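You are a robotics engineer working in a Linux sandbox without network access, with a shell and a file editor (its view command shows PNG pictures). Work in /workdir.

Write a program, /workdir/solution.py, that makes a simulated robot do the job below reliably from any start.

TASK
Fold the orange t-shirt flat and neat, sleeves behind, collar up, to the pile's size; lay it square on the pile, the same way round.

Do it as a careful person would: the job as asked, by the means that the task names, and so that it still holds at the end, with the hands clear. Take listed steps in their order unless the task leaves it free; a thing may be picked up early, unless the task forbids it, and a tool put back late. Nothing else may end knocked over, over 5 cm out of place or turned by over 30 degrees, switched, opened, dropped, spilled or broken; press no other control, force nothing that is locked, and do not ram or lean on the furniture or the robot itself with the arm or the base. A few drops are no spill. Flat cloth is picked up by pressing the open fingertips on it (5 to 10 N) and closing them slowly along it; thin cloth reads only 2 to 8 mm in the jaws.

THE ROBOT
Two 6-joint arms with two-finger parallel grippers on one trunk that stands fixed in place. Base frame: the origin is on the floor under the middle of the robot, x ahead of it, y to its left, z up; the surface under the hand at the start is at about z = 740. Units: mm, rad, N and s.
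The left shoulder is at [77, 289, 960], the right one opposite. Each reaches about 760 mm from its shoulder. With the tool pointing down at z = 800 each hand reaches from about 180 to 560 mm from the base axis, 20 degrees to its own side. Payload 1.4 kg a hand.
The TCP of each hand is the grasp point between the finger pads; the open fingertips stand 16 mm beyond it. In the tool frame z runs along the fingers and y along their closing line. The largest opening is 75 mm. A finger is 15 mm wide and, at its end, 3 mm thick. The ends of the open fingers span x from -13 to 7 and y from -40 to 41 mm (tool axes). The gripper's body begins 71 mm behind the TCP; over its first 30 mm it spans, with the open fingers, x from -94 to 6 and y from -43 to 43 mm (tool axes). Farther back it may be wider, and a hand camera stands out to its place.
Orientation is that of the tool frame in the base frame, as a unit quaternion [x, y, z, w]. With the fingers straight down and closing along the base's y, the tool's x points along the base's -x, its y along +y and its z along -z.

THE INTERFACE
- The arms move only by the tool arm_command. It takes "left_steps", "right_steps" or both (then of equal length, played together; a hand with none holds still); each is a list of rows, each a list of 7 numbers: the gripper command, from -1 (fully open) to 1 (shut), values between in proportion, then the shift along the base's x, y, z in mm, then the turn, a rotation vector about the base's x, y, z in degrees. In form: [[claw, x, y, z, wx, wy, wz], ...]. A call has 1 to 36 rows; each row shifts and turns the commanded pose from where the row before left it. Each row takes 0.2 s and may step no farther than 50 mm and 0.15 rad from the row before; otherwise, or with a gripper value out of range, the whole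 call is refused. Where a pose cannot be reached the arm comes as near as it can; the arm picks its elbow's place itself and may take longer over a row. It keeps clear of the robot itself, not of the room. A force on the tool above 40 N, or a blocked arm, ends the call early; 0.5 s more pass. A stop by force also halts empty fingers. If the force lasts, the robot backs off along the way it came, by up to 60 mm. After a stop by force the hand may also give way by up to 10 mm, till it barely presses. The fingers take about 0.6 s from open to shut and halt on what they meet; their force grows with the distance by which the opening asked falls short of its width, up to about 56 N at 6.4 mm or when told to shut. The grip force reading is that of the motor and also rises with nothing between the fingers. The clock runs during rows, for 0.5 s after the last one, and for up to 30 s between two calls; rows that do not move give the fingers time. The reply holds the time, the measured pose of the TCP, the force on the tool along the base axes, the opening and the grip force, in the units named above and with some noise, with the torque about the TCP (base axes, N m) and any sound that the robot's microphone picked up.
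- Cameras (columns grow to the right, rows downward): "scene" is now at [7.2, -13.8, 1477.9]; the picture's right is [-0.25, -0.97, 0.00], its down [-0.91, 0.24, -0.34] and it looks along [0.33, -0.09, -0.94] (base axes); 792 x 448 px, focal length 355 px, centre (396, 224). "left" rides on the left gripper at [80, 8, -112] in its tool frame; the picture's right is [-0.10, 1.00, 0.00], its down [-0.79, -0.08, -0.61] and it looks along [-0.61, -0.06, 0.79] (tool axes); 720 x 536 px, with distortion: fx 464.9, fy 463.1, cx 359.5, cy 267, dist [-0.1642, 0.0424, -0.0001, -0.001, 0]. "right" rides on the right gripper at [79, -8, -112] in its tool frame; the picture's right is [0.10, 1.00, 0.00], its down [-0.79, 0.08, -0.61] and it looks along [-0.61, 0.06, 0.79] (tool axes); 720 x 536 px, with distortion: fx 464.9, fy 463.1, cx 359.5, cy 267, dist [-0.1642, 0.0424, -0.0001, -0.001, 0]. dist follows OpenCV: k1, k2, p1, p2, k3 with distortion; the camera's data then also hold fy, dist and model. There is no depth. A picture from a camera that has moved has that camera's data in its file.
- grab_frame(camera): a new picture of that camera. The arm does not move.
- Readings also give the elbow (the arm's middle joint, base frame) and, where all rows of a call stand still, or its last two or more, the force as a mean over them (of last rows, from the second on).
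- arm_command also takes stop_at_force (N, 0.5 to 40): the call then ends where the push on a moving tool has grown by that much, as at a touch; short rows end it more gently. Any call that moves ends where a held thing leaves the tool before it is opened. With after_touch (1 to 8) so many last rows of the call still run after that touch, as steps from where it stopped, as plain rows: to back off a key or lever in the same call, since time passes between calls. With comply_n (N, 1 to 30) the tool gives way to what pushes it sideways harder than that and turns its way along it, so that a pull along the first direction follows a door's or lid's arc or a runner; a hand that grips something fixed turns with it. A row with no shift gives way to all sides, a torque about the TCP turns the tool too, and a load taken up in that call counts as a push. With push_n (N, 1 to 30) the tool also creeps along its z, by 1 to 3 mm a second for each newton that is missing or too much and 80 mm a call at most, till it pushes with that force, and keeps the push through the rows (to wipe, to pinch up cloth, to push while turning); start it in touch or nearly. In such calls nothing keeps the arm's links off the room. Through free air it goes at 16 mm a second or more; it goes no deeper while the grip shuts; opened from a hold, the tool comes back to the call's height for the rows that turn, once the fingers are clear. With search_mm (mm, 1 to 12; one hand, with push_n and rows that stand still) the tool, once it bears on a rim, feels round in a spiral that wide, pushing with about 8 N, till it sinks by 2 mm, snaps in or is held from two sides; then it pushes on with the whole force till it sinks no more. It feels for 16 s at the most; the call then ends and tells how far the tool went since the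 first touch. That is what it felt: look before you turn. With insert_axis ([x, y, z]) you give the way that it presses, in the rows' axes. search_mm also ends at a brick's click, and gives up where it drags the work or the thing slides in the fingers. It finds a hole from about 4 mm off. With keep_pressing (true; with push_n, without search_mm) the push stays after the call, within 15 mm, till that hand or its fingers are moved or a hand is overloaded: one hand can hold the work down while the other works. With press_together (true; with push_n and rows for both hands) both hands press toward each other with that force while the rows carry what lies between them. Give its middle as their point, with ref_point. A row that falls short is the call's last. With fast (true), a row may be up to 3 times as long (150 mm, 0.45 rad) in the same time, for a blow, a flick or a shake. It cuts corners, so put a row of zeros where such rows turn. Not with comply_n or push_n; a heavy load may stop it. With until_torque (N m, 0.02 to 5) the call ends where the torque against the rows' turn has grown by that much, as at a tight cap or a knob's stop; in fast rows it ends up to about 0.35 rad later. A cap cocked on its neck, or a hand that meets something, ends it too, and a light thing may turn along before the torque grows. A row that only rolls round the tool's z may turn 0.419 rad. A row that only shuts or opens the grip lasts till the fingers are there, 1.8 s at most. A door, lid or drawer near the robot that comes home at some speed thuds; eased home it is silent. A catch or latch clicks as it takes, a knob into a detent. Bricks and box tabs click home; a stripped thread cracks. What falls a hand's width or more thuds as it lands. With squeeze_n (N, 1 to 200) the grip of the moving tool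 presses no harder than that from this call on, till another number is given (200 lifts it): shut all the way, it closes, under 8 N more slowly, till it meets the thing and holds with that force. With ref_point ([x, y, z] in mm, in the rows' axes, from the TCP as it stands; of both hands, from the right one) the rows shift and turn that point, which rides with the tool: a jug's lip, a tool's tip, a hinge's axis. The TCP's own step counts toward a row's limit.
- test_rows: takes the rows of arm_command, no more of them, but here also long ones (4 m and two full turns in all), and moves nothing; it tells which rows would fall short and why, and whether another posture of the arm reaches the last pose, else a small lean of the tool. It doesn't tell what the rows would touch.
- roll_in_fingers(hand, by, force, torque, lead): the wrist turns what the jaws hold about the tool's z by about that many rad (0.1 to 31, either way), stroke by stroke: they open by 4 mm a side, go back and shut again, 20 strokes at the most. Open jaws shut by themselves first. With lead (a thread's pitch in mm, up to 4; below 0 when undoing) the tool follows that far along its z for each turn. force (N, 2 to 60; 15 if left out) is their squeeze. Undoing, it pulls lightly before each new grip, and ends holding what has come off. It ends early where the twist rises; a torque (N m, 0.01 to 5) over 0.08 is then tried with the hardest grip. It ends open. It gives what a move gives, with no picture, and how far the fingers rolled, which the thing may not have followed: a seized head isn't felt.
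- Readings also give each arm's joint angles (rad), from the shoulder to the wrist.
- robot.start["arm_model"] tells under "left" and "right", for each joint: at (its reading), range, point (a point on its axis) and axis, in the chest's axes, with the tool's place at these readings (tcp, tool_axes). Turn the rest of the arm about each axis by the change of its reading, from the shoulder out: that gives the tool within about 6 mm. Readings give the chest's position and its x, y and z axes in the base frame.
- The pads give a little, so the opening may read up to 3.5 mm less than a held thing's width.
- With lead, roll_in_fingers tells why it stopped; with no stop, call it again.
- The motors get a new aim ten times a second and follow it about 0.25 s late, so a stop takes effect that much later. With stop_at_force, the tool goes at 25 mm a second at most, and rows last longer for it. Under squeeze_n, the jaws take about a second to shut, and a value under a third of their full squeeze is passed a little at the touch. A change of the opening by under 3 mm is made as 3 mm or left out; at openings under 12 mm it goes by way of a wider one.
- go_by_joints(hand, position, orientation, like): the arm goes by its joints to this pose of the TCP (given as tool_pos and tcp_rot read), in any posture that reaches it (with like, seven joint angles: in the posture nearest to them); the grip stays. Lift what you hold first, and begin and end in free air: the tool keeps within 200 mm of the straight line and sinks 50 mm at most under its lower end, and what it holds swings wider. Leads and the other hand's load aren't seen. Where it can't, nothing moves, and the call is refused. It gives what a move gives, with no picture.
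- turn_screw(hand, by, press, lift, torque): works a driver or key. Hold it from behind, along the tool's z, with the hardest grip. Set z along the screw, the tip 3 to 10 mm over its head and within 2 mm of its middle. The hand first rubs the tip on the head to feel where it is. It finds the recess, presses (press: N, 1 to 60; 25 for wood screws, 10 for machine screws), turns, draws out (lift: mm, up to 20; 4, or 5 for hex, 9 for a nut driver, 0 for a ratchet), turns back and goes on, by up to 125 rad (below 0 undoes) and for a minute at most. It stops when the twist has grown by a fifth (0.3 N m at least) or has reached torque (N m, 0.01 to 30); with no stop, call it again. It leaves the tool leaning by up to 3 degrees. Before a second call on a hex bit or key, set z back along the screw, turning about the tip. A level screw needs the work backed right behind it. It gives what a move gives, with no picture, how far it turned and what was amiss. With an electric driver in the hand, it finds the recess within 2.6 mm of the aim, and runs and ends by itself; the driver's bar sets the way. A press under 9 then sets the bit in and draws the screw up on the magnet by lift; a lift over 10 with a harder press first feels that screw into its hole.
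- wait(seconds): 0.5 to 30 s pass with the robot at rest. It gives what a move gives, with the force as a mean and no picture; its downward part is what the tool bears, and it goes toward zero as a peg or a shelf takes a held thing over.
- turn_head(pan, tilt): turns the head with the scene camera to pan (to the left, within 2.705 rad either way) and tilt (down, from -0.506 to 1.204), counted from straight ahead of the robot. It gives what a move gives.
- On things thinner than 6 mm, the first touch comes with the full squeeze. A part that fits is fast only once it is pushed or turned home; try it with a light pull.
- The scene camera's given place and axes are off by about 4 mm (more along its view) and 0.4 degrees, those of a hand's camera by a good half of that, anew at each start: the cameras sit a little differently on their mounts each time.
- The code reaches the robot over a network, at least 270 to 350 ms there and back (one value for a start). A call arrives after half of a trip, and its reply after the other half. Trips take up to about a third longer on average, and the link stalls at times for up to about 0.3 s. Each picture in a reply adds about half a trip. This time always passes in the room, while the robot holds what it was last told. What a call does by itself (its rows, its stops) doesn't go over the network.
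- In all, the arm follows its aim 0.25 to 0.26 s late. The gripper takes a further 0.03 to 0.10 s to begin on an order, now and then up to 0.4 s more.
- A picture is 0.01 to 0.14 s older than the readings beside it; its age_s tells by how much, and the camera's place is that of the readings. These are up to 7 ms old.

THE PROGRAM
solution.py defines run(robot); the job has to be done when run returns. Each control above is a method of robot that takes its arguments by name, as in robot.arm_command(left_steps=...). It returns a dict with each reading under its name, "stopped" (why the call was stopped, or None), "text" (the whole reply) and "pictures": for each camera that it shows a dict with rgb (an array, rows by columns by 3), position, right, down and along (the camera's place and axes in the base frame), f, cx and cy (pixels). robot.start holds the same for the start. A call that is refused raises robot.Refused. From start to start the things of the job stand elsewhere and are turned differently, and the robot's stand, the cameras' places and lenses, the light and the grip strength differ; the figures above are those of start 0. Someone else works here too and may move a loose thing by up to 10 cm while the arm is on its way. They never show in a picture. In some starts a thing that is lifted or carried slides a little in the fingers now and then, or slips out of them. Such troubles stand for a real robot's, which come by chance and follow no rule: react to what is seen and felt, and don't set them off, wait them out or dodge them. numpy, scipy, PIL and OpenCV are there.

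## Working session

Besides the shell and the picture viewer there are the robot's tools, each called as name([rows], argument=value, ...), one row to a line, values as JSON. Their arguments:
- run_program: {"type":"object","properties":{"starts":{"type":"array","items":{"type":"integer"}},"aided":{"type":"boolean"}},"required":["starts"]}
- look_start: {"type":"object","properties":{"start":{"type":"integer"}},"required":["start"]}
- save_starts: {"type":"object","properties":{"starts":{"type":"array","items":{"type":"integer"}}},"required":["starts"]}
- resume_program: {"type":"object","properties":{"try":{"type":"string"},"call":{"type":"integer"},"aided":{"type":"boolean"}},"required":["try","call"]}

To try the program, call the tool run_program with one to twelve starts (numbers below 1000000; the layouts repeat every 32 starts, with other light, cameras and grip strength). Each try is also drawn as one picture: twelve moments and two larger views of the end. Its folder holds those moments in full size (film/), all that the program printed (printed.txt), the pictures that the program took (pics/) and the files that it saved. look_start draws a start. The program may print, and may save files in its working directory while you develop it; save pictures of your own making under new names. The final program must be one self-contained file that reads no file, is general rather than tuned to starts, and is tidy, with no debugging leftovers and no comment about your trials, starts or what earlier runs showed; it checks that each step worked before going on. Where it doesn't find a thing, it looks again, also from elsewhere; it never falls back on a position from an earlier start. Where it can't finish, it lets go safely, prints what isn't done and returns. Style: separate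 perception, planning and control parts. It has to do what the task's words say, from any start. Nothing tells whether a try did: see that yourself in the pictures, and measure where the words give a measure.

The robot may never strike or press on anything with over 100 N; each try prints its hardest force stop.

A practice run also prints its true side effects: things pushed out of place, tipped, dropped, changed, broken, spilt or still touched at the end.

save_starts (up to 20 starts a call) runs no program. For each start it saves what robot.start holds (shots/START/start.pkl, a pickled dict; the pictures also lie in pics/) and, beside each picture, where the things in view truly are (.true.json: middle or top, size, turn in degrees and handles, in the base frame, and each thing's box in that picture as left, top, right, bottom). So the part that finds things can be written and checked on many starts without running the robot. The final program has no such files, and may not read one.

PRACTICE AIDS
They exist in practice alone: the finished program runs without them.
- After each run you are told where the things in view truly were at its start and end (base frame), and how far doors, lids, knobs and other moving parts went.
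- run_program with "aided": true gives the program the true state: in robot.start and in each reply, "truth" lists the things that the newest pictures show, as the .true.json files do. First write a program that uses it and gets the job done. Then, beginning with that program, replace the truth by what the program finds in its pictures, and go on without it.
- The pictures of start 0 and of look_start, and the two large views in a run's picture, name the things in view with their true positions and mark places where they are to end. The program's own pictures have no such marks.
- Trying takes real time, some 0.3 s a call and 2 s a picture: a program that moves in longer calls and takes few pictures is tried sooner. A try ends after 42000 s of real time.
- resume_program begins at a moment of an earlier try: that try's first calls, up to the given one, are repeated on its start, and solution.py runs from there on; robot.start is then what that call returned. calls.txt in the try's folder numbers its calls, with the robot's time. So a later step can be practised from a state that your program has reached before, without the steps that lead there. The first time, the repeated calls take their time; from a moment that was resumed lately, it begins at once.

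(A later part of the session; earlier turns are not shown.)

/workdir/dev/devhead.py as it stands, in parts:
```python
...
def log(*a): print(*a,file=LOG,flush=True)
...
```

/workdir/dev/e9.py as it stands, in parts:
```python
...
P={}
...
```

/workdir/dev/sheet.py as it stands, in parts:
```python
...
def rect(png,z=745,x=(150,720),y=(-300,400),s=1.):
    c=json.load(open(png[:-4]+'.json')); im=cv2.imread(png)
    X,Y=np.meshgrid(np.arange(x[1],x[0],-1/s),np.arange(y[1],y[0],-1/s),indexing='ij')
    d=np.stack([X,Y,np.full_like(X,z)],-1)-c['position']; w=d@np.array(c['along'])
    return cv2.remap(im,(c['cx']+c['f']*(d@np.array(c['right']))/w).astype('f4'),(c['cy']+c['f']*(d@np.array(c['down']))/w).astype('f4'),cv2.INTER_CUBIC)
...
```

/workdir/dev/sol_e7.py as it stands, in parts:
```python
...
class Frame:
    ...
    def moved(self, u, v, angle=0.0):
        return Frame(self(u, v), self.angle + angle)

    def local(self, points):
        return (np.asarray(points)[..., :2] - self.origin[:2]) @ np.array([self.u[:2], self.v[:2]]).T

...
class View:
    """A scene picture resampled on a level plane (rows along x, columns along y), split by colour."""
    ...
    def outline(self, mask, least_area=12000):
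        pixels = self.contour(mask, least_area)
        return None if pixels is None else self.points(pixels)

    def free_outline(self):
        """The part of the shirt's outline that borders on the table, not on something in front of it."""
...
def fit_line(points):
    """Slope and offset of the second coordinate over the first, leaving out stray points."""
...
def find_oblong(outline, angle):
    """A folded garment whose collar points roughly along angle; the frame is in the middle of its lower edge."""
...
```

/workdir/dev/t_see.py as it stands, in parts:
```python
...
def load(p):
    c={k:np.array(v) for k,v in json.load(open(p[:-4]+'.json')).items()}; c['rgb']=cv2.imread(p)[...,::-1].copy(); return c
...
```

View /tmp/a.png

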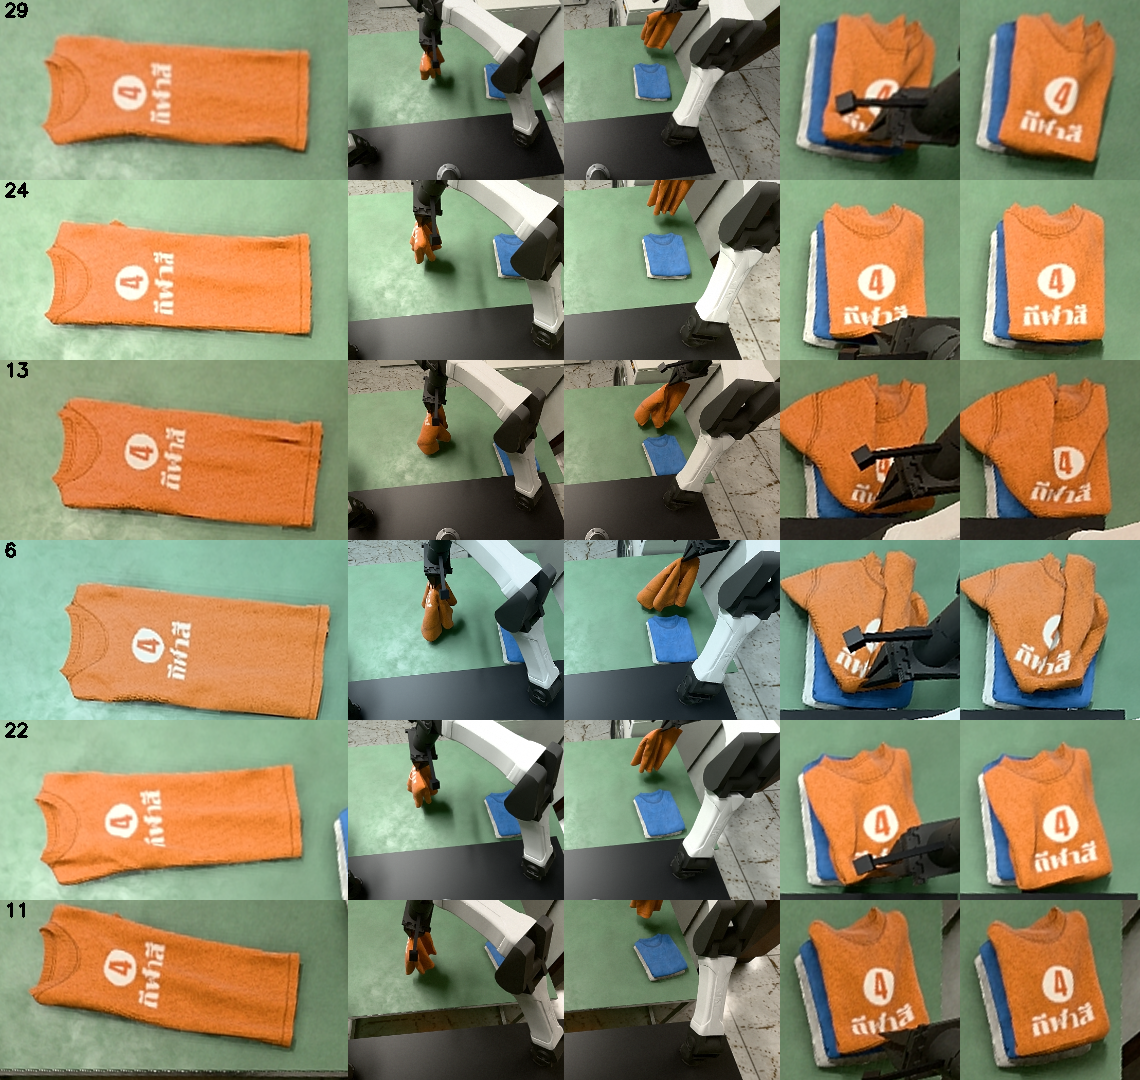

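View /tmp/b.png

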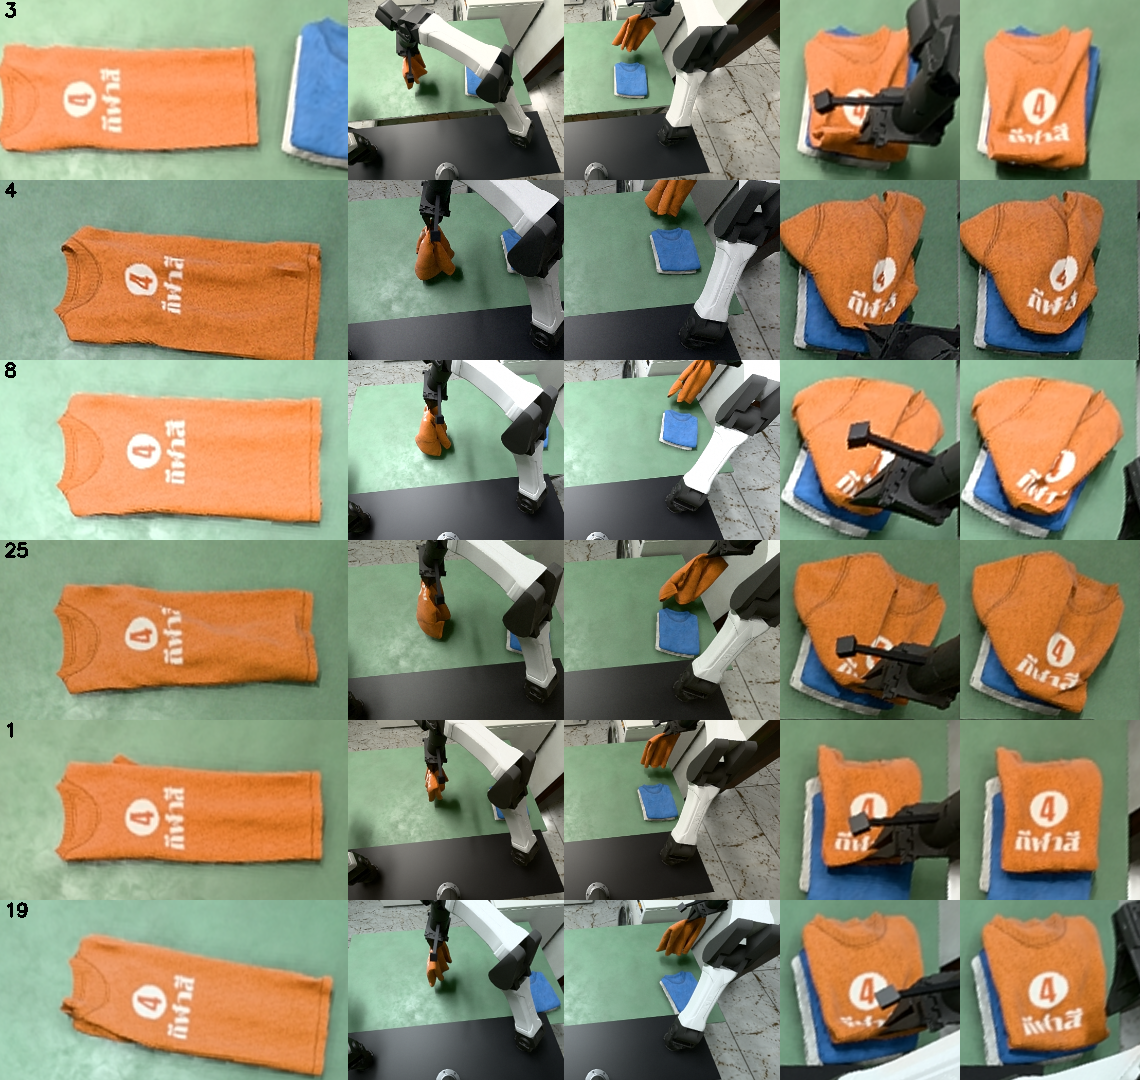

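```bash
cd /workdir/runs/014_start24; ls . film pics; cut -c1-330 log.txt | tail -42
```

```text
.:
calls.txt
film
film.png
log.txt
pics
printed.txt
solution.py

film:
00_0s.png
01_6s.png
02_22s.png
03_29s.png
04_36s.png
05_42s.png
06_55s.png
07_61s.png
08_66s.png
09_75s.png
10_92s.png
11_93s.png

pics:
000_left.json
000_left.png
000_right.json
000_right.png
000_scene.json
000_scene.png
003_scene.json
003_scene.png
004_scene.json
004_scene.png
011_scene.json
011_scene.png
015_scene.json
015_scene.png
019_scene.json
019_scene.png
023_scene.json
023_scene.png
027_scene.json
027_scene.png
031_scene.json
031_scene.png
035_scene.json
035_scene.png
037_right.json
037_right.png
038_scene.json
038_scene.png
040_right.json
040_right.png
041_scene.json
041_scene.png
043_scene.json
043_scene.png
045_scene.json
045_scene.png
047_scene.json
047_scene.png
051_scene.json
051_scene.png
[237s t=15.6] slide<turn_shirt(16)  | l [265. 138. 744.] e[29. 16. 11.] r[-1. -2. -5.] F[ 4.  2. 13.] w0.0 g43.7 | r [ 514. -128.  743.] e[-4. -1. 21.] r[ 1.  0. -1.] F[-0. -0.  5.] w0.0 g44.0
   TEXT ["left hand out of reach, approached as far as the arm can: row 16 (row 16: the arm would meet the robot's body; short by 22.0 mm and 0.087 rad)"]
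[305s t=17.1] slide<turn_shirt(3)  | l [248. 144. 819.] e[-17.   5. -16.] r[ 1.  2. -0.] F[ 0. -0. -2.] w0.0 g43.5 | r [ 519. -127.  811.] e[  5.   1. -24.] r[-0. -1.  0.] F[ 2.  0. -1.] w0.0 g43.0
[319s t=21.4] park<slide(17)  | l [265. 491. 887.] e[-15.   1. -13.] r[ 2.  1. -0.] F[5. 1. 2.] w0.0 g43.9 | r [ 218. -487.  929.] e[  3.   3. -21.] r[-1. -1.  1.] F[-2.  5. -2.] w0.0 g43.6
snap scene 3 [{'centre': [422.0, 51.0, 742.0], 'top_z': 747.0, 'own_corners': [[249.0, -174.0, 742.0], [580.0, -185.0, 742.0], [677.0, 152.0, 742.0], [174.0, 174.0, 742.0]], 'neck': [429.0, 253.0, 742.0]}, {'centre': [413.0, -346.0, 771.0], 'yaw': -94.0}]
shirt (array([ 415., -180.,  740.]), np.float64(87.9), 448, 331)
[332s t=25.1] hover<grip(11)  | l [330. 192. 765.] e[ 3. -0.  5.] r[-0. -1.  0.] F[ 4. -0.  1.] w44.8 g0.0 | r [ 330. -126.  765.] e[ 4. -0.  5.] r[ 1. -0. -1.] F[ 1. -0.  4.] w44.8 g0.1
[483s t=28.6] pinch<grip(13)  | l [339. 195. 740.] e[-5.  3. 14.] r[ 1. -0.  0.] F[-6.  0. 12.] w3.8 g51.2 | r [ 339. -128.  742.] e[-4. -2. 18.] r[-0.  0. -0.] F[-6. -1. 13.] w3.0 g42.8
snap scene 4 [{'centre': [418.0, 53.0, 744.0], 'top_z': 774.0, 'own_corners': [[286.0, -175.0, 742.0], [563.0, -184.0, 742.0], [659.0, 159.0, 742.0], [204.0, 181.0, 743.0]], 'neck': [412.0, 255.0, 742.0]}, {'centre': [413.0, -346.0, 771.0], 'yaw': -94.0}]
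[650s t=31.9] fold_side<make_strip(8)  | l [548. 183. 891.] e[-4. -2.  1.] r[-0. -1.  0.] F[-15.   4.  -3.] w3.8 g51.5 | r [ 547. -134.  893.] e[-4.  0.  3.] r[ 1.  1. -0.] F[-15.  -6.  -3.] w3.0 g42.5
[780s t=35.2] fold_side<make_strip(11)  | l [321. 193. 749.] e[ 2.  0. -1.] r[-1. -1. -0.] F[ 5. -2. -1.] w3.8 g51.6 | r [ 324. -125.  749.] e[ 5.  0. -1.] r[ 1. -0.  0.] F[5. 3. 1.] w3.0 g43.0
snap scene 5 [{'centre': [428.0, 56.0, 745.0], 'top_z': 772.0, 'own_corners': [[364.0, -175.0, 742.0], [561.0, -176.0, 742.0], [648.0, 170.0, 742.0], [451.0, 170.0, 741.0]], 'neck': [395.0, 256.0, 742.0]}, {'centre': [413.0, -346.0, 771.0], 'yaw': -94.0}]
[868s t=38.1] release<fold_side(7)  | l [315. 196. 846.] e[-4.  3. -4.] r[-0.  0. -0.] F[ 2. -0. -2.] w29.6 g0.0 | r [ 316. -132.  844.] e[-2. -6. -6.] r[-1.  1. -0.] F[-0. -1. -4.] w30.0 g0.1
[877s t=41.5] park<fold_side(12)  | l [283. 492. 900.] e[ 3.  2. -0.] r[ 1. -1. -0.] F[6. 3. 1.] w29.6 g0.0 | r [ 214. -491.  949.] e[-1. -1. -1.] r[-0.  0.  1.] F[-0. -1. -1.] w30.0 g0.1
snap scene 6 [{'centre': [428.0, 56.0, 744.0], 'top_z': 760.0, 'own_corners': [[365.0, -174.0, 742.0], [561.0, -176.0, 742.0], [648.0, 170.0, 742.0], [452.0, 169.0, 741.0]], 'neck': [396.0, 256.0, 742.0]}, {'centre': [413.0, -346.0, 771.0], 'yaw': -94.0}]
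foldA [ 396. -175.  740.] 89.6 1.0 [88. 86.]
[888s t=45.3] hover<grip(12)  | l [492. 194. 767.] e[4. 1. 7.] r[-0. -2.  1.] F[-1.  1.  2.] w44.8 g0.0 | r [ 476. -126.  768.] e[ 4. -2.  8.] r[ 1. -0. -0.] F[6. 2. 1.] w45.2 g0.1
[986s t=48.8] pinch<grip(13)  | l [488. 195. 741.] e[22.  2. 25.] r[ 0. -5. -0.] F[ 4. -1. 10.] w3.4 g52.4 | r [ 469. -126.  742.] e[19. -2. 27.] r[-0. -3.  0.] F[4. 1. 9.] w3.0 g37.2
snap scene 7 [{'centre': [432.0, 57.0, 745.0], 'top_z': 764.0, 'own_corners': [[372.0, -174.0, 741.0], [539.0, -172.0, 753.0], [628.0, 176.0, 742.0], [464.0, 169.0, 741.0]], 'neck': [414.0, 256.0, 742.0]}, {'centre': [413.0, -346.0, 771.0], 'yaw': -94.0}]
[1122s t=52.0] fold_side<make_strip(9)  | l [265. 195. 888.] e[ 2.  0. -2.] r[-0. -1.  0.] F[ 5. -1.  1.] w3.4 g52.5 | r [ 252. -122.  890.] e[ 5.  1. -0.] r[ 0. -0.  0.] F[4. 4. 1.] w3.0 g36.8
[1265s t=54.9] fold_side<make_strip(10)  | l [476. 193. 753.] e[-2. -0.  3.] r[-0. -1.  0.] F[-10.   3.   1.] w3.4 g52.3 | r [ 460. -126.  755.] e[-2. -1.  5.] r[-0. -0. -0.] F[-10.  -4.   2.] w3.0 g36.8
snap scene 8 [{'centre': [409.0, 56.0, 748.0], 'top_z': 772.0, 'own_corners': [[397.0, -176.0, 742.0], [408.0, -166.0, 744.0], [352.0, 187.0, 747.0], [502.0, 159.0, 748.0]], 'neck': [404.0, 252.0, 742.0]}, {'centre': [413.0, -346.0, 771.0], 'yaw': -94.0}]
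[1359s t=57.8] release<fold_side(7)  | l [473. 195. 841.] e[-5.  2. -9.] r[ 0. -0. -0.] F[-3.  0. -3.] w30.4 g0.0 | r [ 458. -128.  841.] e[-3. -4. -9.] r[-1.  1. -0.] F[-1. -0. -3.] w30.0 g0.2
[1367s t=61.2] park<fold_side(13)  | l [282. 492. 898.] e[ 2.  2. -2.] r[ 0. -1. -0.] F[4. 2. 1.] w30.4 g0.1 | r [ 214. -492.  950.] e[-1. -2. -0.] r[0. 0. 1.] F[-4.  4. -4.] w30.0 g0.1
snap scene 9 [{'centre': [410.0, 56.0, 747.0], 'top_z': 763.0, 'own_corners': [[396.0, -176.0, 742.0], [407.0, -166.0, 744.0], [351.0, 187.0, 747.0], [502.0, 160.0, 746.0]], 'neck': [403.0, 253.0, 742.0]}, {'centre': [413.0, -346.0, 771.0], 'yaw': -94.0}]
oblong (array([ 395., -176.,  740.]), 86.5, array([442., 159.,   1.,  12.]))
[1379s t=65.5] hover<hang_to_pile(14)  | l [281. 492. 898.] e[ 1.  2. -2.] r[ 0. -1. -0.] F[4. 1. 0.] w30.4 g0.0 | r [405.  34. 771.] e[ 2. -0.  9.] r[ 1. -1.  0.] F[1. 0. 2.] w69.9 g0.0
snap right 9 [{'centre': [410.0, 56.0, 747.0], 'top_z': 763.0, 'own_corners': [[396.0, -176.0, 742.0], [407.0, -166.0, 744.0], [351.0, 187.0, 747.0], [502.0, 160.0, 746.0]], 'neck': [403.0, 253.0, 742.0]}, {'centre': [413.0, -346.0, 771.0], 'yaw': -94.0}]
snap scene 10 [{'centre': [410.0, 56.0, 747.0], 'top_z': 763.0, 'own_corners': [[396.0, -176.0, 742.0], [407.0, -166.0, 744.0], [351.0, 187.0, 747.0], [502.0, 160.0, 746.0]], 'neck': [403.0, 253.0, 742.0]}, {'centre': [413.0, -346.0, 771.0], 'yaw': -94.0}]
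[1537s t=70.8] pinch<hang_to_pile(17)  | l [281. 492. 898.] e[ 1.  2. -2.] r[ 0. -0. -0.] F[4. 2. 0.] w30.4 g0.1 | r [406.  38. 745.] e[ 5.  4. 27.] r[ 2. -1.  0.] F[-3. -3.  9.] w6.5 g22.3
snap right 10 [{'centre': [410.0, 59.0, 747.0], 'top_z': 769.0, 'own_corners': [[396.0, -153.0, 742.0], [405.0, -142.0, 744.0], [351.0, 176.0, 747.0], [502.0, 151.0, 746.0]], 'neck': [402.0, 243.0, 742.0]}, {'centre': [413.0, -346.0, 771.0], 'yaw': -94.0}]
snap scene 11 [{'centre': [410.0, 59.0, 747.0], 'top_z': 769.0, 'own_corners': [[396.0, -153.0, 742.0], [405.0, -142.0, 744.0], [351.0, 176.0, 747.0], [502.0, 151.0, 746.0]], 'neck': [402.0, 243.0, 742.0]}, {'centre': [413.0, -346.0, 771.0], 'yaw': -94.0}]
got -1.777378834753705 2.2483969930097127
[1728s t=75.1] hang_to_pile<rest(11)  | l [281. 492. 898.] e[ 1.  2. -2.] r[ 0. -0. -0.] F[ 3.  1. -0.] w30.4 g0.1 | r [ 409.   46. 1018.] e[  2.  -6. -12.] r[-1.  1.  0.] F[5. 4. 2.] w6.1 g20.9
snap scene 12 [{'centre': [422.0, 50.0, 928.0], 'top_z': 1045.0, 'own_corners': [[432.0, 41.0, 813.0], [437.0, 30.0, 832.0], [373.0, 68.0, 872.0], [436.0, 40.0, 875.0]], 'neck': [435.0, 106.0, 826.0]}]
[1878s t=79.3] hang_to_pile<rest(14)  | l [281. 492. 898.] e[ 1.  2. -2.] r[ 0. -0. -0.] F[ 3.  2. -0.] w30.4 g0.1 | r [ 614. -359. 1031.] e[-6.  1. -1.] r[-1.  0.  2.] F[-14.   3.  -9.] w4.9 g56.7
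snap scene 13 [{'centre': [611.0, -357.0, 946.0], 'top_z': 1056.0, 'own_corners': [[609.0, -346.0, 831.0], [601.0, -357.0, 847.0], [620.0, -299.0, 900.0], [605.0, -363.0, 891.0]], 'neck': [661.0, -347.0, 844.0]}, {'centre': [413.0, -346.0, 771.0], 'yaw': -94.0}]
[2068s t=84.5] hang_to_pile<rest(19)  | l [280. 492. 898.] e[ 0.  2. -2.] r[ 0. -0. -0.] F[ 2.  1. -0.] w30.4 g0.1 | r [ 313. -346.  801.] e[ 3. -5.  3.] r[-0. -0. -0.] F[2. 1. 3.] w4.6 g56.6
snap scene 14 [{'centre': [400.0, -348.0, 800.0], 'top_z': 825.0, 'own_corners': [[507.0, -325.0, 797.0], [488.0, -369.0, 796.0], [454.0, -285.0, 799.0], [458.0, -359.0, 794.0]], 'neck': [513.0, -337.0, 792.0]}, {'centre': [413.0, -346.0, 771.0], 'yaw': -94.0}]
[2130s t=87.5] release<hang_to_pile(7)  | l [280. 492. 898.] e[ 0.  2. -2.] r[ 0. -1.  0.] F[ 3.  1. -0.] w30.4 g0.0 | r [ 327. -344.  894.] e[-3. -2. -4.] r[0. 0. 0.] F[-0. -1. -4.] w49.8 g0.0
[2141s t=92.0] park<hang_to_pile(18)  | l [280. 492. 898.] e[ 0.  2. -2.] r[ 0. -1.  0.] F[ 2.  2. -1.] w30.4 g0.0 | r [ 215. -492.  947.] e[ 0. -2. -3.] r[ 1.  0. -0.] F[ 3.  0. -1.] w49.8 g0.0
snap scene 15 [{'centre': [400.0, -347.0, 799.0], 'top_z': 821.0, 'own_corners': [[507.0, -324.0, 795.0], [488.0, -369.0, 796.0], [455.0, -284.0, 799.0], [458.0, -359.0, 794.0]], 'neck': [513.0, -336.0, 791.0]}, {'centre': [413.0, -346.0, 771.0], 'yaw': -94.0}]
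```

View /workdir/runs/014_start24/film.png

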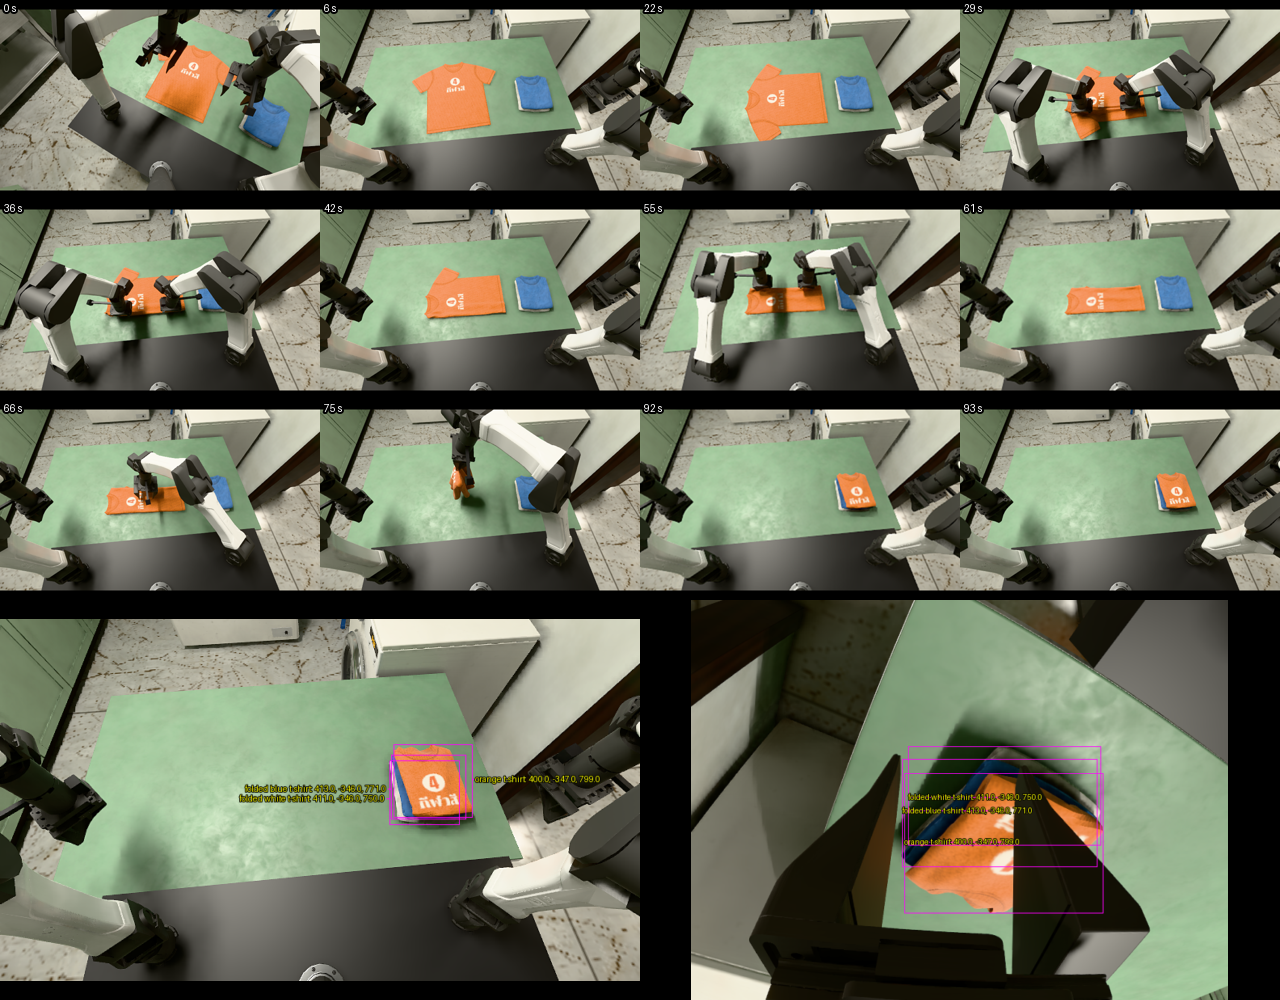

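```bash
cd /workdir; python -c "
import json,glob
f=glob.glob('shots/0/pics/*scene*.true.json') or glob.glob('shots/*/pics/*scene*.true.json')
print(json.dumps(json.load(open(f[0])))[:1800])"; cd dev; cat t_see.py; cat > an2.py <<'E'
import sys,re,ast
exec(open('t_see.py').read().split("if __name__")[0])
run=sys.argv[1]
for d in sorted(glob.glob(f'/workdir/runs/{run}_*')):
    k=d.split('start')[-1]; L=open(d+'/log.txt').read(); P=sorted(glob.glob(d+'/pics/*_scene.png'))
    p0=load(P[2]); p1=load(P[-1])
    v=View(p0,34); pile=find_oblong(v.outline(v.blue),0)
    v=View(p1,58); o=find_oblong(v.outline(v.orange),pile.frame.angle)
    if o is None: print(k,None); continue
    C=pile.frame.moved(pile.length/2,0); own=C.local(v.outline(v.orange))
    print(k.rjust(2),'pile %.0f %.0f'%(pile.length,pile.width),'pkg L%.0f W%.0f taper%.1f bulge%.0f'%o[1:],'ang %.1f'%(o.frame.angle-pile.frame.angle),'u',own[:,0].min().round(),own[:,0].max().round(),'v',own[:,1].min().round(),own[:,1].max().round())
E
python an2.py 014
```

```text
{"time_s": 0.0, "things": [{"name": "orange t-shirt", "centre": [464.0, -24.0, 742.0], "corners": [[257.0, -220.0, 742.0], [612.0, -259.0, 743.0], [544.0, 241.0, 743.0], [212.0, 110.0, 742.0]], "top_z": 748.0, "own_corners": [[212.0, 110.0, 742.0], [257.0, -220.0, 742.0], [612.0, -259.0, 743.0], [544.0, 241.0, 743.0]], "lies_open": 1.0, "neck": [665.0, 3.0, 742.0], "box": [264, 78, 458, 266]}, {"name": "folded blue t-shirt", "centre": [303.0, -463.0, 771.0], "size": [189.0, 229.0, 21.0], "yaw": -90.0, "tilt": 0, "foot_top_z": [761.0, 782.0], "box": [505, 126, 610, 214]}, {"name": "folded white t-shirt", "centre": [302.0, -461.0, 750.0], "size": [189.0, 229.0, 21.0], "yaw": -92.0, "tilt": 0, "foot_top_z": [738.0, 762.0], "box": [502, 143, 547, 219]}]}
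import glob,json,re,sys,time
exec(open('/workdir/dev/p0_head.py').read()); exec(open('/workdir/dev/p1_see.py').read())
np.set_printoptions(precision=0,suppress=True,linewidth=200)
def load(p):
    c={k:np.array(v) for k,v in json.load(open(p[:-4]+'.json')).items()}; c['rgb']=cv2.imread(p)[...,::-1].copy(); return c
def pics(run,k): return sorted(glob.glob(f'/workdir/runs/{run}_start{k}/pics/*_scene.png'))
if __name__=='__main__':
  for k in [13,6,29,24,26,8,3,11,20,22]:
    P=pics('008',k); L=open(f'/workdir/runs/008_start{k}/log.txt').read()
    fr=re.findall(r'frame \[([^\]]*)\] (\S+)',L)
    t=time.time(); v=View(load(P[1]),2); s=find_shirt(v); t=time.time()-t
    print(k,'%.2fs'%t,'edge',v.near_edge(),s and (s.frame.origin[:2],round(s.frame.angle,1),round(s.length),round(s.width)),fr[1],end=' ')
    if s:
        o=View(load(P[3]),3).free_outline(); F,share=follow(s.outline[s.outline[:,1]<50],s.frame,o); print('A',F.origin[:2],round(F.angle,1),round(share,2),fr[2],end=' ')
    v=View(load(P[5]),6); q=find_oblong(v.outline(v.orange),90); print('strip',np.round(q[1:]))
    v=View(load(P[-1]),31); q=find_oblong(v.outline(v.blue),0); T=[t for t in json.load(open(f'/workdir/shots/{k}/pics/000_scene.true.json'))['things'] if 'blue' in t['name']]
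    v=View(load(P[1]),31); q=find_oblong(v.outline(v.blue),0)
    print('    pile',q and (q.frame(q.length/2,0)[:2],round(q.frame.angle,1),np.round(q[1:])),T and (T[0]['centre'],T[0]['yaw']+90))
 1 pile 216 171 pkg L203 W162 taper6.7 bulge11 ang -0.1 u -115.0 91.0 v -85.0 92.0
11 pile 218 172 pkg L234 W154 taper-0.8 bulge8 ang -0.0 u -123.0 114.0 v -80.0 86.0
13 pile 214 169 pkg L236 W213 taper40.7 bulge25 ang 16.0 u -118.0 124.0 v -101.0 159.0
19 pile 218 174 pkg L235 W180 taper10.7 bulge8 ang 0.2 u -103.0 135.0 v -95.0 98.0
22 pile 216 170 pkg L231 W164 taper5.8 bulge11 ang 10.6 u -130.0 102.0 v -94.0 100.0
24 pile 216 171 pkg L228 W159 taper3.3 bulge4 ang 5.1 u -115.0 113.0 v -89.0 89.0
25 pile 216 170 pkg L240 W226 taper41.6 bulge19 ang 9.3 u -117.0 129.0 v -103.0 152.0
29 pile 218 172 pkg L236 W162 taper3.5 bulge4 ang -2.4 u -126.0 112.0 v -100.0 74.0
 3 pile 213 170 pkg L229 W163 taper3.5 bulge8 ang 8.3 u -132.0 104.0 v -80.0 111.0
 4 pile 217 172 pkg L225 W182 taper16.0 bulge34 ang 27.9 u -101.0 134.0 v -91.0 148.0
 6 pile 216 172 pkg L216 W174 taper19.5 bulge40 ang 17.0 u -91.0 138.0 v -90.0 157.0
 8 pile 215 170 pkg L225 W191 taper12.4 bulge29 ang 41.2 u -109.0 121.0 v -102.0 147.0
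```

```bash
cd /workdir/dev; sed -i 's/sn\[n-1\]/sn[n-3]/' an1.py; sed -i "s/,'eA'.*$/)/" an1.py; python an1.py 014 9; python - <<'E'
from sheet import *
rows=[]
for k in [24,25,19,13]:
    P=sorted(glob.glob(f'/workdir/runs/014_start{k}/pics/*_scene.png'))
    r=[rect(P[i],745,(150,700),(-240,330),.55) for i in (3,6,9)]
    R=sorted(glob.glob(f'/workdir/runs/014_start{k}/pics/*_right.png'))
    r.append(cv2.resize(cv2.imread(R[-1]),(407,r[0].shape[0])))
    rows.append(np.hstack(r))
cv2.imwrite('/tmp/a.png',np.vstack(rows))
E
```

```text
 1 rot [ 402. -196.] np.float64(89.3) 443 A [76. 87.] c [  5. -53.] | strip [444. 154.   2.  17.] hem [-18.  -3.] slv [ 59. -90.] neck 12
11 rot [ 405. -160.] np.float64(78.9) 450 A [82. 93.] c [ 19. -47.] | strip [444. 156.   3.  10.] hem [-4.  0.] slv [ 70. -86.] neck 14
13 rot [ 396. -194.] np.float64(84.8) 445 A [ 86. 101.] c [ 25. -31.] | strip [440. 175.   0.   7.] hem [ 19. -29.] slv [ 52. -52.] neck -7
19 rot [ 377. -212.] np.float64(82.1) 445 A [88. 93.] c [ 35. -42.] | strip [442. 164.   1.   4.] hem [  3. -16.] slv [ 59. -77.] neck 16
22 rot [ 433. -160.] np.float64(94.5) 440 A [84. 99.] c [ 24. -21.] | strip [435. 157.   2.  18.] hem [-4. 10.] slv [ 54. -53.] neck 4
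24 rot [ 415. -180.] np.float64(87.9) 448 A [88. 86.] c [ 31. -54.] | strip [442. 159.   1.  12.] hem [ -1. -11.] slv [ 66. -86.] neck 18
25 rot [ 422. -196.] np.float64(92.1) 441 A [89. 95.] c [ 40. -37.] | strip [431. 160.   5.  10.] hem [4. 4.] slv [ 44. -65.] neck 6
29 rot [ 397. -179.] np.float64(85.4) 449 A [ 87. 105.] c [ 25. -30.] | strip [440. 159.   0.  18.] hem [  1. -10.] slv [ 68. -76.] neck 8
 3 rot [417. -97.] np.float64(90.0) 440 A [91. 93.] c [ 29. -42.] | strip [434. 167.   1.   7.] hem [  7. -12.] slv [ 58. -75.] neck 7
 4 rot [ 390. -198.] np.float64(84.8) 441 A [98. 98.] c [ 57. -23.] | strip [434. 188.  -3.  11.] hem [ 61. -52.] slv [ 55. -37.] neck 2
 6 rot [ 393. -200.] np.float64(85.1) 439 A [81. 85.] c [ 36. -37.] | strip [433. 184.   0.   7.] hem [ 28. -42.] slv [ 54. -42.] neck 8
 8 rot [ 416. -199.] np.float64(89.3) 437 A [103.  95.] c [ 72. -29.] | strip [434. 192.  -2.  10.] hem [ 67. -39.] slv [ 56. -34.] neck 4
```

View /tmp/a.png

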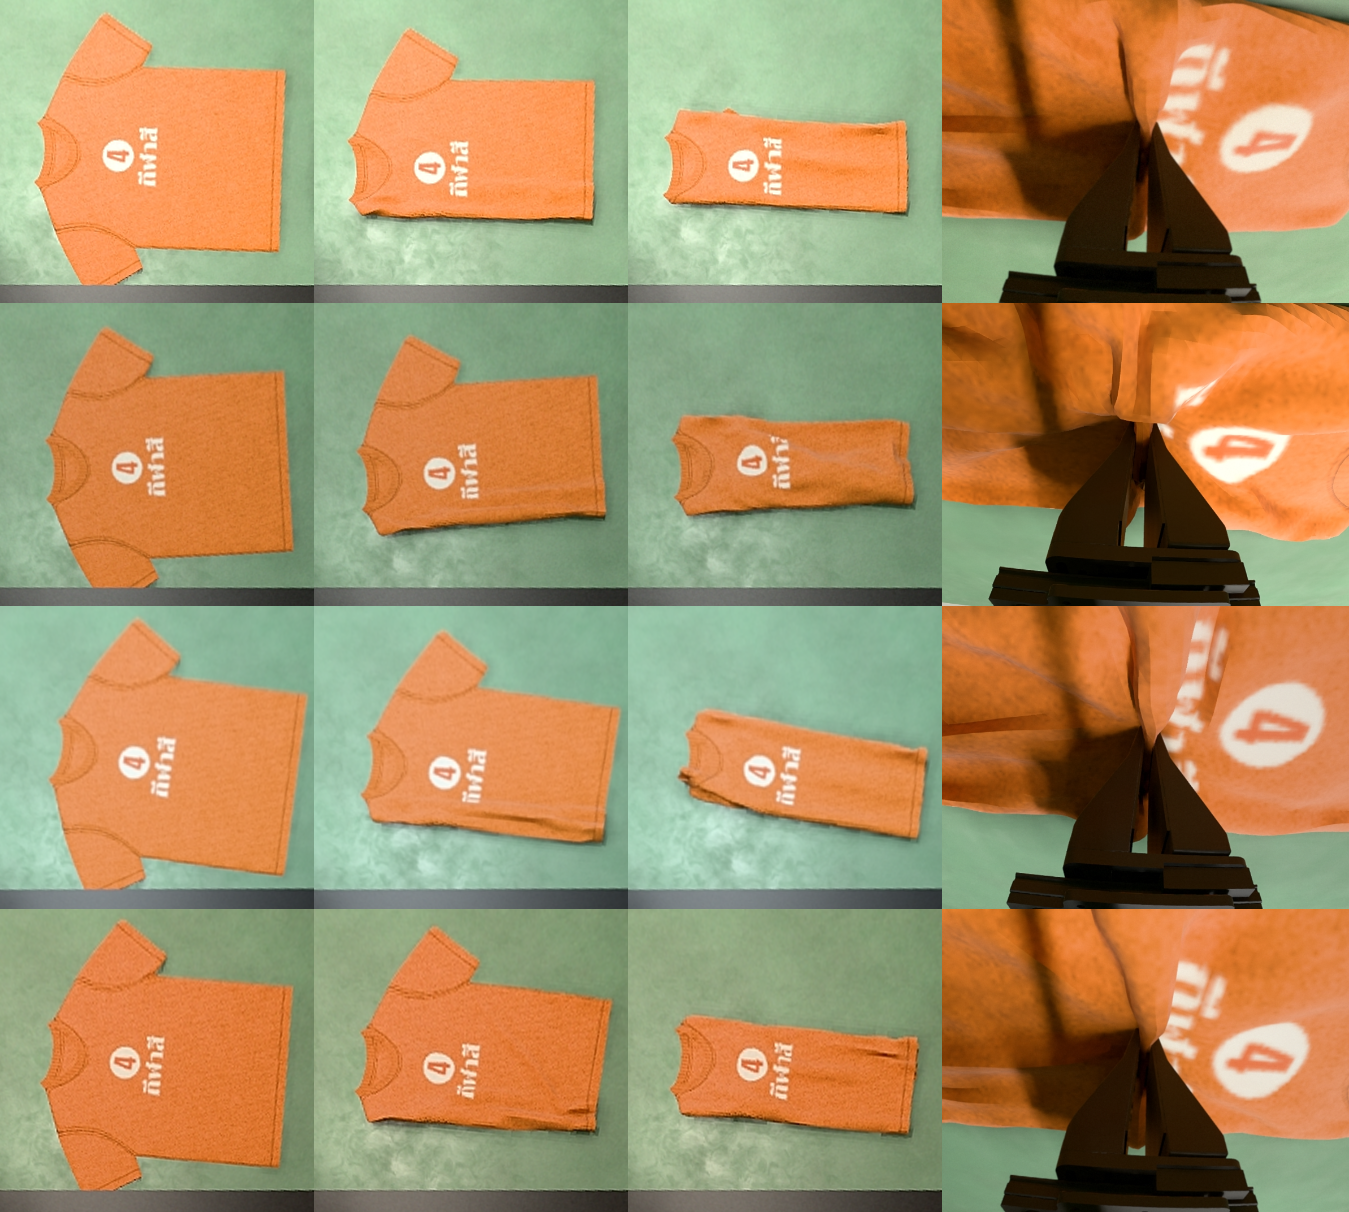

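```bash
cd /workdir/dev; python - <<'E'
from sheet import *
rows=[]
for ks in [(24,25),(19,13),(6,8),(11,3)]:
    r=[]
    for k in ks:
        P=sorted(glob.glob(f'/workdir/runs/014_start{k}/pics/*_scene.png'))
        r+=[rect(P[i],745,(230,600),(-240,330),.6) for i in (5,8)]
    rows.append(np.hstack(r))
cv2.imwrite('/tmp/a.png',np.vstack(rows))
E
cat > an3.py <<'E'
import sys,re,ast,glob,numpy as np
np.set_printoptions(precision=0,suppress=True,linewidth=200)
run=sys.argv[1]
for d in sorted(glob.glob(f'/workdir/runs/{run}_*')):
    k=d.split('start')[-1]; L=open(d+'/log.txt').read()
    sn={int(a):[t for t in ast.literal_eval(b) if 'neck' in t][0] for a,b in re.findall(r'snap scene (\d+) (.*)',L) if 'neck' in b}
    def x(n): t=sn[n]; return np.array([t['own_corners'][0][0],t['own_corners'][3][0],t['neck'][0],t['own_corners'][1][0],t['own_corners'][2][0]])
    print(k.rjust(2),'A: pinch',x(4)[2:]-x(3)[2:],'lay',x(5)[2:]-x(4)[2:],' B: pinch',x(7)[:3]-x(6)[:3],'lay',x(8)[:3]-x(7)[:3],'rel',x(9)-x(8),'top',sn[6]['top_z'],sn[9]['top_z'])
E
python an3.py 014
```

```text
 1 A: pinch [-12.  -9. -10.] lay [-16. -15. -15.]  B: pinch [ 9. 14. 18.] lay [28. 52.  1.] rel [ 0.  0. -2. -1. -1.] top 763.0 764.0
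11 A: pinch [-14. -14. -12.] lay [-17.  -5. -12.]  B: pinch [ 7. 10. 18.] lay [ 11.  32. -26.] rel [ 0.  0. -1.  0. -2.] top 762.0 763.0
13 A: pinch [  0. -17.  -1.] lay [-15. -16. -12.]  B: pinch [ 1.  5. 18.] lay [  2.  14. -13.] rel [-1.  0.  0. -1.  0.] top 763.0 768.0
19 A: pinch [-15. -17. -12.] lay [-12.  -7. -10.]  B: pinch [-1. 10. 20.] lay [ 34.  43. -14.] rel [ 0.  0. -2.  0. -1.] top 773.0 772.0
22 A: pinch [-8. -4. -9.] lay [-12. -14. -10.]  B: pinch [ 8.  4. 14.] lay [ 18.  37. -11.] rel [ 0. -1. -2.  0.  0.] top 763.0 772.0
24 A: pinch [-17. -17. -18.] lay [-17.  -2. -11.]  B: pinch [ 7. 12. 18.] lay [ 25.  38. -10.] rel [-1.  0. -1. -1. -1.] top 760.0 763.0
25 A: pinch [-6. -5. -6.] lay [-13.  -4. -10.]  B: pinch [ 2.  8. 16.] lay [37. 42.  4.] rel [ 0.  0.  0. -4.  0.] top 760.0 777.0
29 A: pinch [ -7. -19.  -7.] lay [-23.   1. -15.]  B: pinch [ 7. 11. 23.] lay [ 25.  44. -23.] rel [-1.  0. -2.  0. -1.] top 761.0 770.0
 3 A: pinch [-16.  -8. -12.] lay [-14.  -4. -12.]  B: pinch [ 3.  6. 17.] lay [16. 38. -9.] rel [ 0.  0. -2.  0. -1.] top 764.0 764.0
 4 A: pinch [ -5. -17.  -4.] lay [-10. -19. -12.]  B: pinch [ 1.  3. 15.] lay [-12.   8. -29.] rel [-1. -1. -3. -3.  0.] top 766.0 769.0
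 6 A: pinch [-13. -11.  -9.] lay [-13. -16. -14.]  B: pinch [ 6.  7. 11.] lay [10. 12. -3.] rel [ 0.  0. -1. -2.  0.] top 766.0 765.0
 8 A: pinch [-15. -15. -12.] lay [-13.  -3.  -9.]  B: pinch [-1.  6. 15.] lay [ 7. 18.  4.] rel [ 0.  0. -1. -1.  0.] top 767.0 762.0
```

View /tmp/a.png

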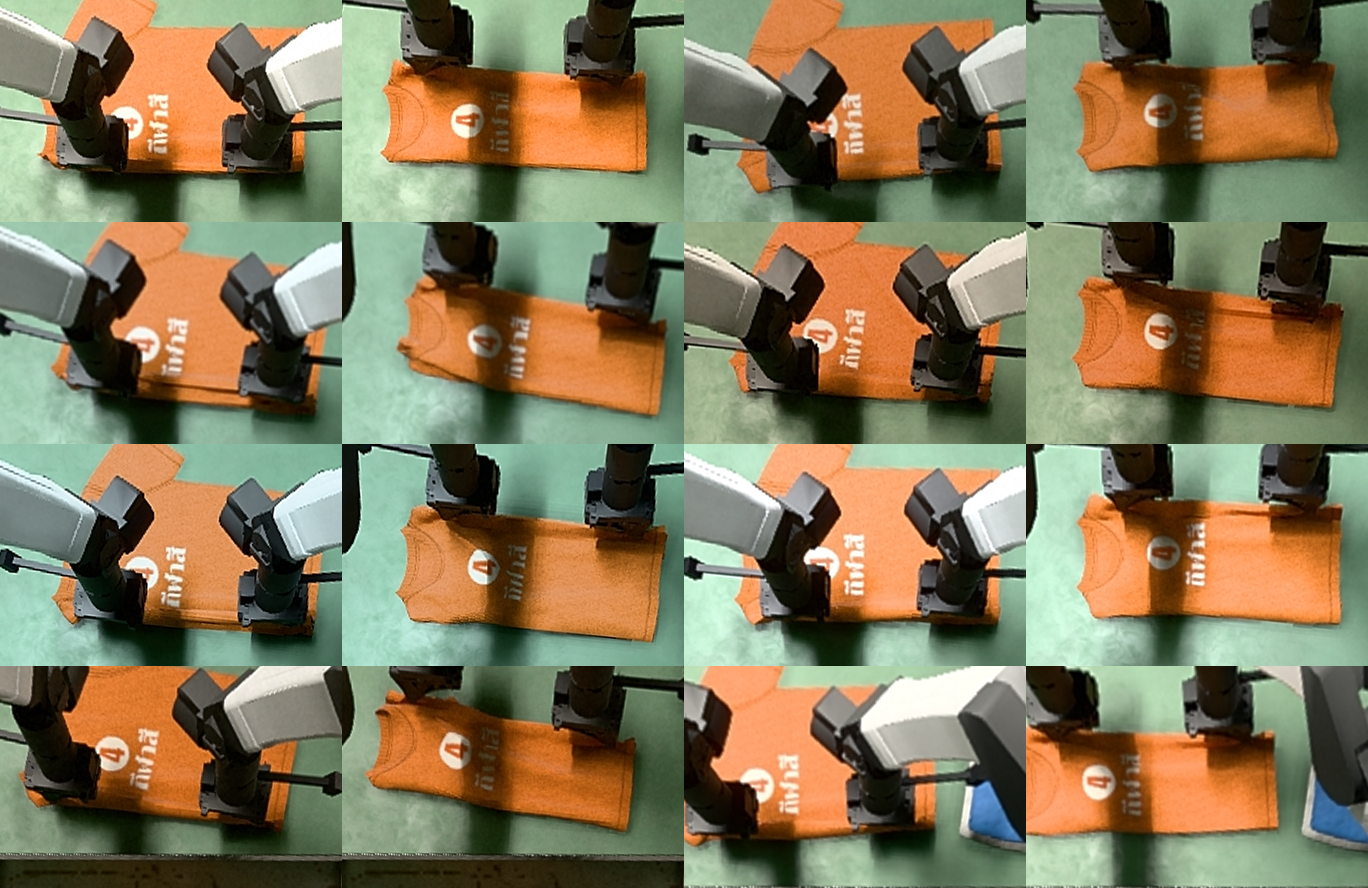

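```bash
cd /workdir/dev; for k in 1 4; do grep -E "snap scene 1[2-5]|hang_to_pile<rest|release<hang" ../runs/014_start$k/log.txt | sed -E "s/'own_corners.*'neck'/neck/; s/\| l [^|]*//" | cut -c1-220; done; cat > an4.py <<'E'
import sys,re,ast
exec(open('t_see.py').read().split("if __name__")[0])
run=sys.argv[1]
def edges(view,F):
    own=F.local(view.free_outline()); own=own[(own[:,0]>15)&(own[:,0]<390)]
    A=fit_line(own[own[:,1]>30]); b=own[own[:,1]<-30]; B=fit_line(b)
    return np.polyval(A,[50,221,365]),np.polyval(B,[50,221,365]),len(b)
for d in sorted(glob.glob(f'/workdir/runs/{run}_*')):
    k=d.split('start')[-1]; P=sorted(glob.glob(d+'/pics/*_scene.png'))
    v=View(load(P[9]),8); F=find_oblong(v.outline(v.orange),90).frame
    a,b,n=edges(View(load(P[8]),8),F); a2,b2,_=edges(v,F)
    print(k.rjust(2),'held',a-b,n,'released',a2-b2,'dA',a2-a,'dB',b-b2)
E
python an4.py 014
```

```text
[1806s t=76.4] hang_to_pile<rest(11)  | r [ 401.   29. 1020.] e[  1.  -5. -10.] r[-2.  1.  0.] F[-9. -7. -7.] w7.3 g47.8
snap scene 12 [{'centre': [419.0, 21.0, 931.0], 'top_z': 1052.0, neck: [445.0, 70.0, 821.0]}]
[1979s t=80.6] hang_to_pile<rest(13)  | r [ 574. -381. 1030.] e[-1.  4. -2.] r[-0. -0.  2.] F[-12.   4.  -9.] w7.0 g47.3
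snap scene 13 [{'centre': [574.0, -381.0, 936.0], 'top_z': 1051.0, neck: [623.0, -387.0, 825.0]}, {'centre': [368.0, -380.0, 771.0], 'yaw': -91.0}]
[2148s t=86.0] hang_to_pile<rest(20)  | r [ 273. -386.  801.] e[12. -4.  1.] r[-0. -2. -0.] F[ 6. -1. -0.] w7.0 g46.5
snap scene 14 [{'centre': [355.0, -379.0, 793.0], 'top_z': 828.0, neck: [451.0, -376.0, 748.0]}, {'centre': [295.0, -377.0, 771.0], 'yaw': -95.0}]
[2212s t=88.8] release<hang_to_pile(7)  | r [ 278. -380.  894.] e[-3.  2. -6.] r[1. 0. 0.] F[-1. -0. -3.] w35.0 g0.0
snap scene 15 [{'centre': [355.0, -379.0, 793.0], 'top_z': 819.0, neck: [451.0, -376.0, 746.0]}, {'centre': [295.0, -377.0, 771.0], 'yaw': -95.0}]
[1543s t=73.2] hang_to_pile<rest(15)  | r [ 384.   13. 1023.] e[ 1. -4. -7.] r[-1.  0.  0.] F[-7. -5. -7.] w3.6 g21.5
snap scene 12 [{'centre': [383.0, 5.0, 900.0], 'top_z': 1042.0, neck: [443.0, 22.0, 813.0]}]
[1674s t=77.5] hang_to_pile<rest(15)  | r [ 642. -403. 1034.] e[-1.  5.  2.] r[-1. -0.  1.] F[-4.  1. -4.] w3.6 g20.7
snap scene 13 [{'centre': [641.0, -396.0, 911.0], 'top_z': 1047.0, neck: [664.0, -456.0, 824.0]}, {'centre': [435.0, -399.0, 771.0], 'yaw': -93.0}, {'centre': [895.0, -344.0, 760.0]}]
[1897s t=83.0] hang_to_pile<rest(20)  | r [ 332. -401.  800.] e[ 4. -3.  2.] r[-1. -1.  0.] F[-1. -1.  5.] w3.6 g21.4
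snap scene 14 [{'centre': [458.0, -396.0, 797.0], 'top_z': 830.0, neck: [534.0, -464.0, 792.0]}, {'centre': [423.0, -399.0, 771.0], 'yaw': -94.0}]
[1957s t=85.7] release<hang_to_pile(7)  | r [ 346. -398.  894.] e[-3. -1. -4.] r[ 0. -0.  0.] F[-1.  0. -4.] w49.7 g0.0
snap scene 15 [{'centre': [459.0, -396.0, 796.0], 'top_z': 830.0, neck: [535.0, -464.0, 790.0]}, {'centre': [423.0, -399.0, 771.0], 'yaw': -94.0}]
 1 held [145. 151. 156.] 81 released [146. 154. 161.] dA [1. 1. 1.] dB [-1.  2.  4.]
11 held [143. 152. 160.] 74 released [147. 156. 163.] dA [2. 2. 2.] dB [3. 2. 1.]
13 held [158. 172. 184.] 115 released [175. 175. 175.] dA [1. 1. 0.] dB [16.  2. -9.]
19 held [159. 160. 162.] 80 released [161. 163. 166.] dA [0. 1. 2.] dB [2. 2. 1.]
22 held [146. 159. 169.] 91 released [148. 159. 168.] dA [ 1. -2. -5.] dB [1. 3. 4.]
24 held [154. 157. 159.] 83 released [155. 159. 163.] dA [-0.  1.  1.] dB [1. 2. 4.]
25 held [160. 157. 155.] 90 released [148. 162. 173.] dA [2. 1. 1.] dB [-14.   3.  18.]
29 held [158. 160. 161.] 96 released [158. 160. 161.] dA [ 2. -1. -3.] dB [-3.  1.  4.]
 3 held [162. 166. 169.] 87 released [164. 168. 171.] dA [1. 2. 2.] dB [1. 1. 0.]
 4 held [190. 187. 184.] 95 released [198. 188. 180.] dA [ 2. -0. -2.] dB [ 7.  2. -2.]
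 6 held [174. 172. 171.] 99 released [183. 185. 188.] dA [0. 0. 1.] dB [ 9. 13. 15.]
 8 held [189. 192. 194.] 130 released [197. 195. 194.] dA [ 0. -0. -1.] dB [8. 3. 0.]
```

```bash
cd /workdir/dev; cat ../runs/014_start24/pics/037_right.json; echo; grep -h -o "'name': '[^']*'" -r ../shots/*/pics/*.true.json | sort | uniq -c; python - <<'E'
import json,glob,collections,cv2,numpy as np
for f in sorted(glob.glob('/workdir/shots/*/pics/000_scene.true.json'),key=lambda s:int(s.split('/')[3])):
    o=[(t['name'],t['centre'],t.get('size')) for t in json.load(open(f))['things'] if 'shirt' not in t['name']]
    if o: print(f.split('/')[3],o)
ims=[cv2.resize(cv2.imread(sorted(glob.glob(f'/workdir/runs/014_start{k}/pics/*_right.png'))[1]),(432,322)) for k in (24,29,11,3,8,19)]
cv2.imwrite('/tmp/a.png',np.vstack([np.hstack(ims[:3]),np.hstack(ims[3:])]))
E
```

```text
{"position": [320.8, 28.0, 899.0], "right": [-0.043, 0.9989, 0.0226], "down": [0.7807, 0.0194, 0.6247], "along": [0.6234, 0.0445, -0.7806], "f": 464.9, "cx": 359.5, "cy": 267.0, "fy": 463.1, "dist": [-0.1642, 0.0424, -0.0001, -0.001, 0], "model": "radial", "age_s": 0.037}
```

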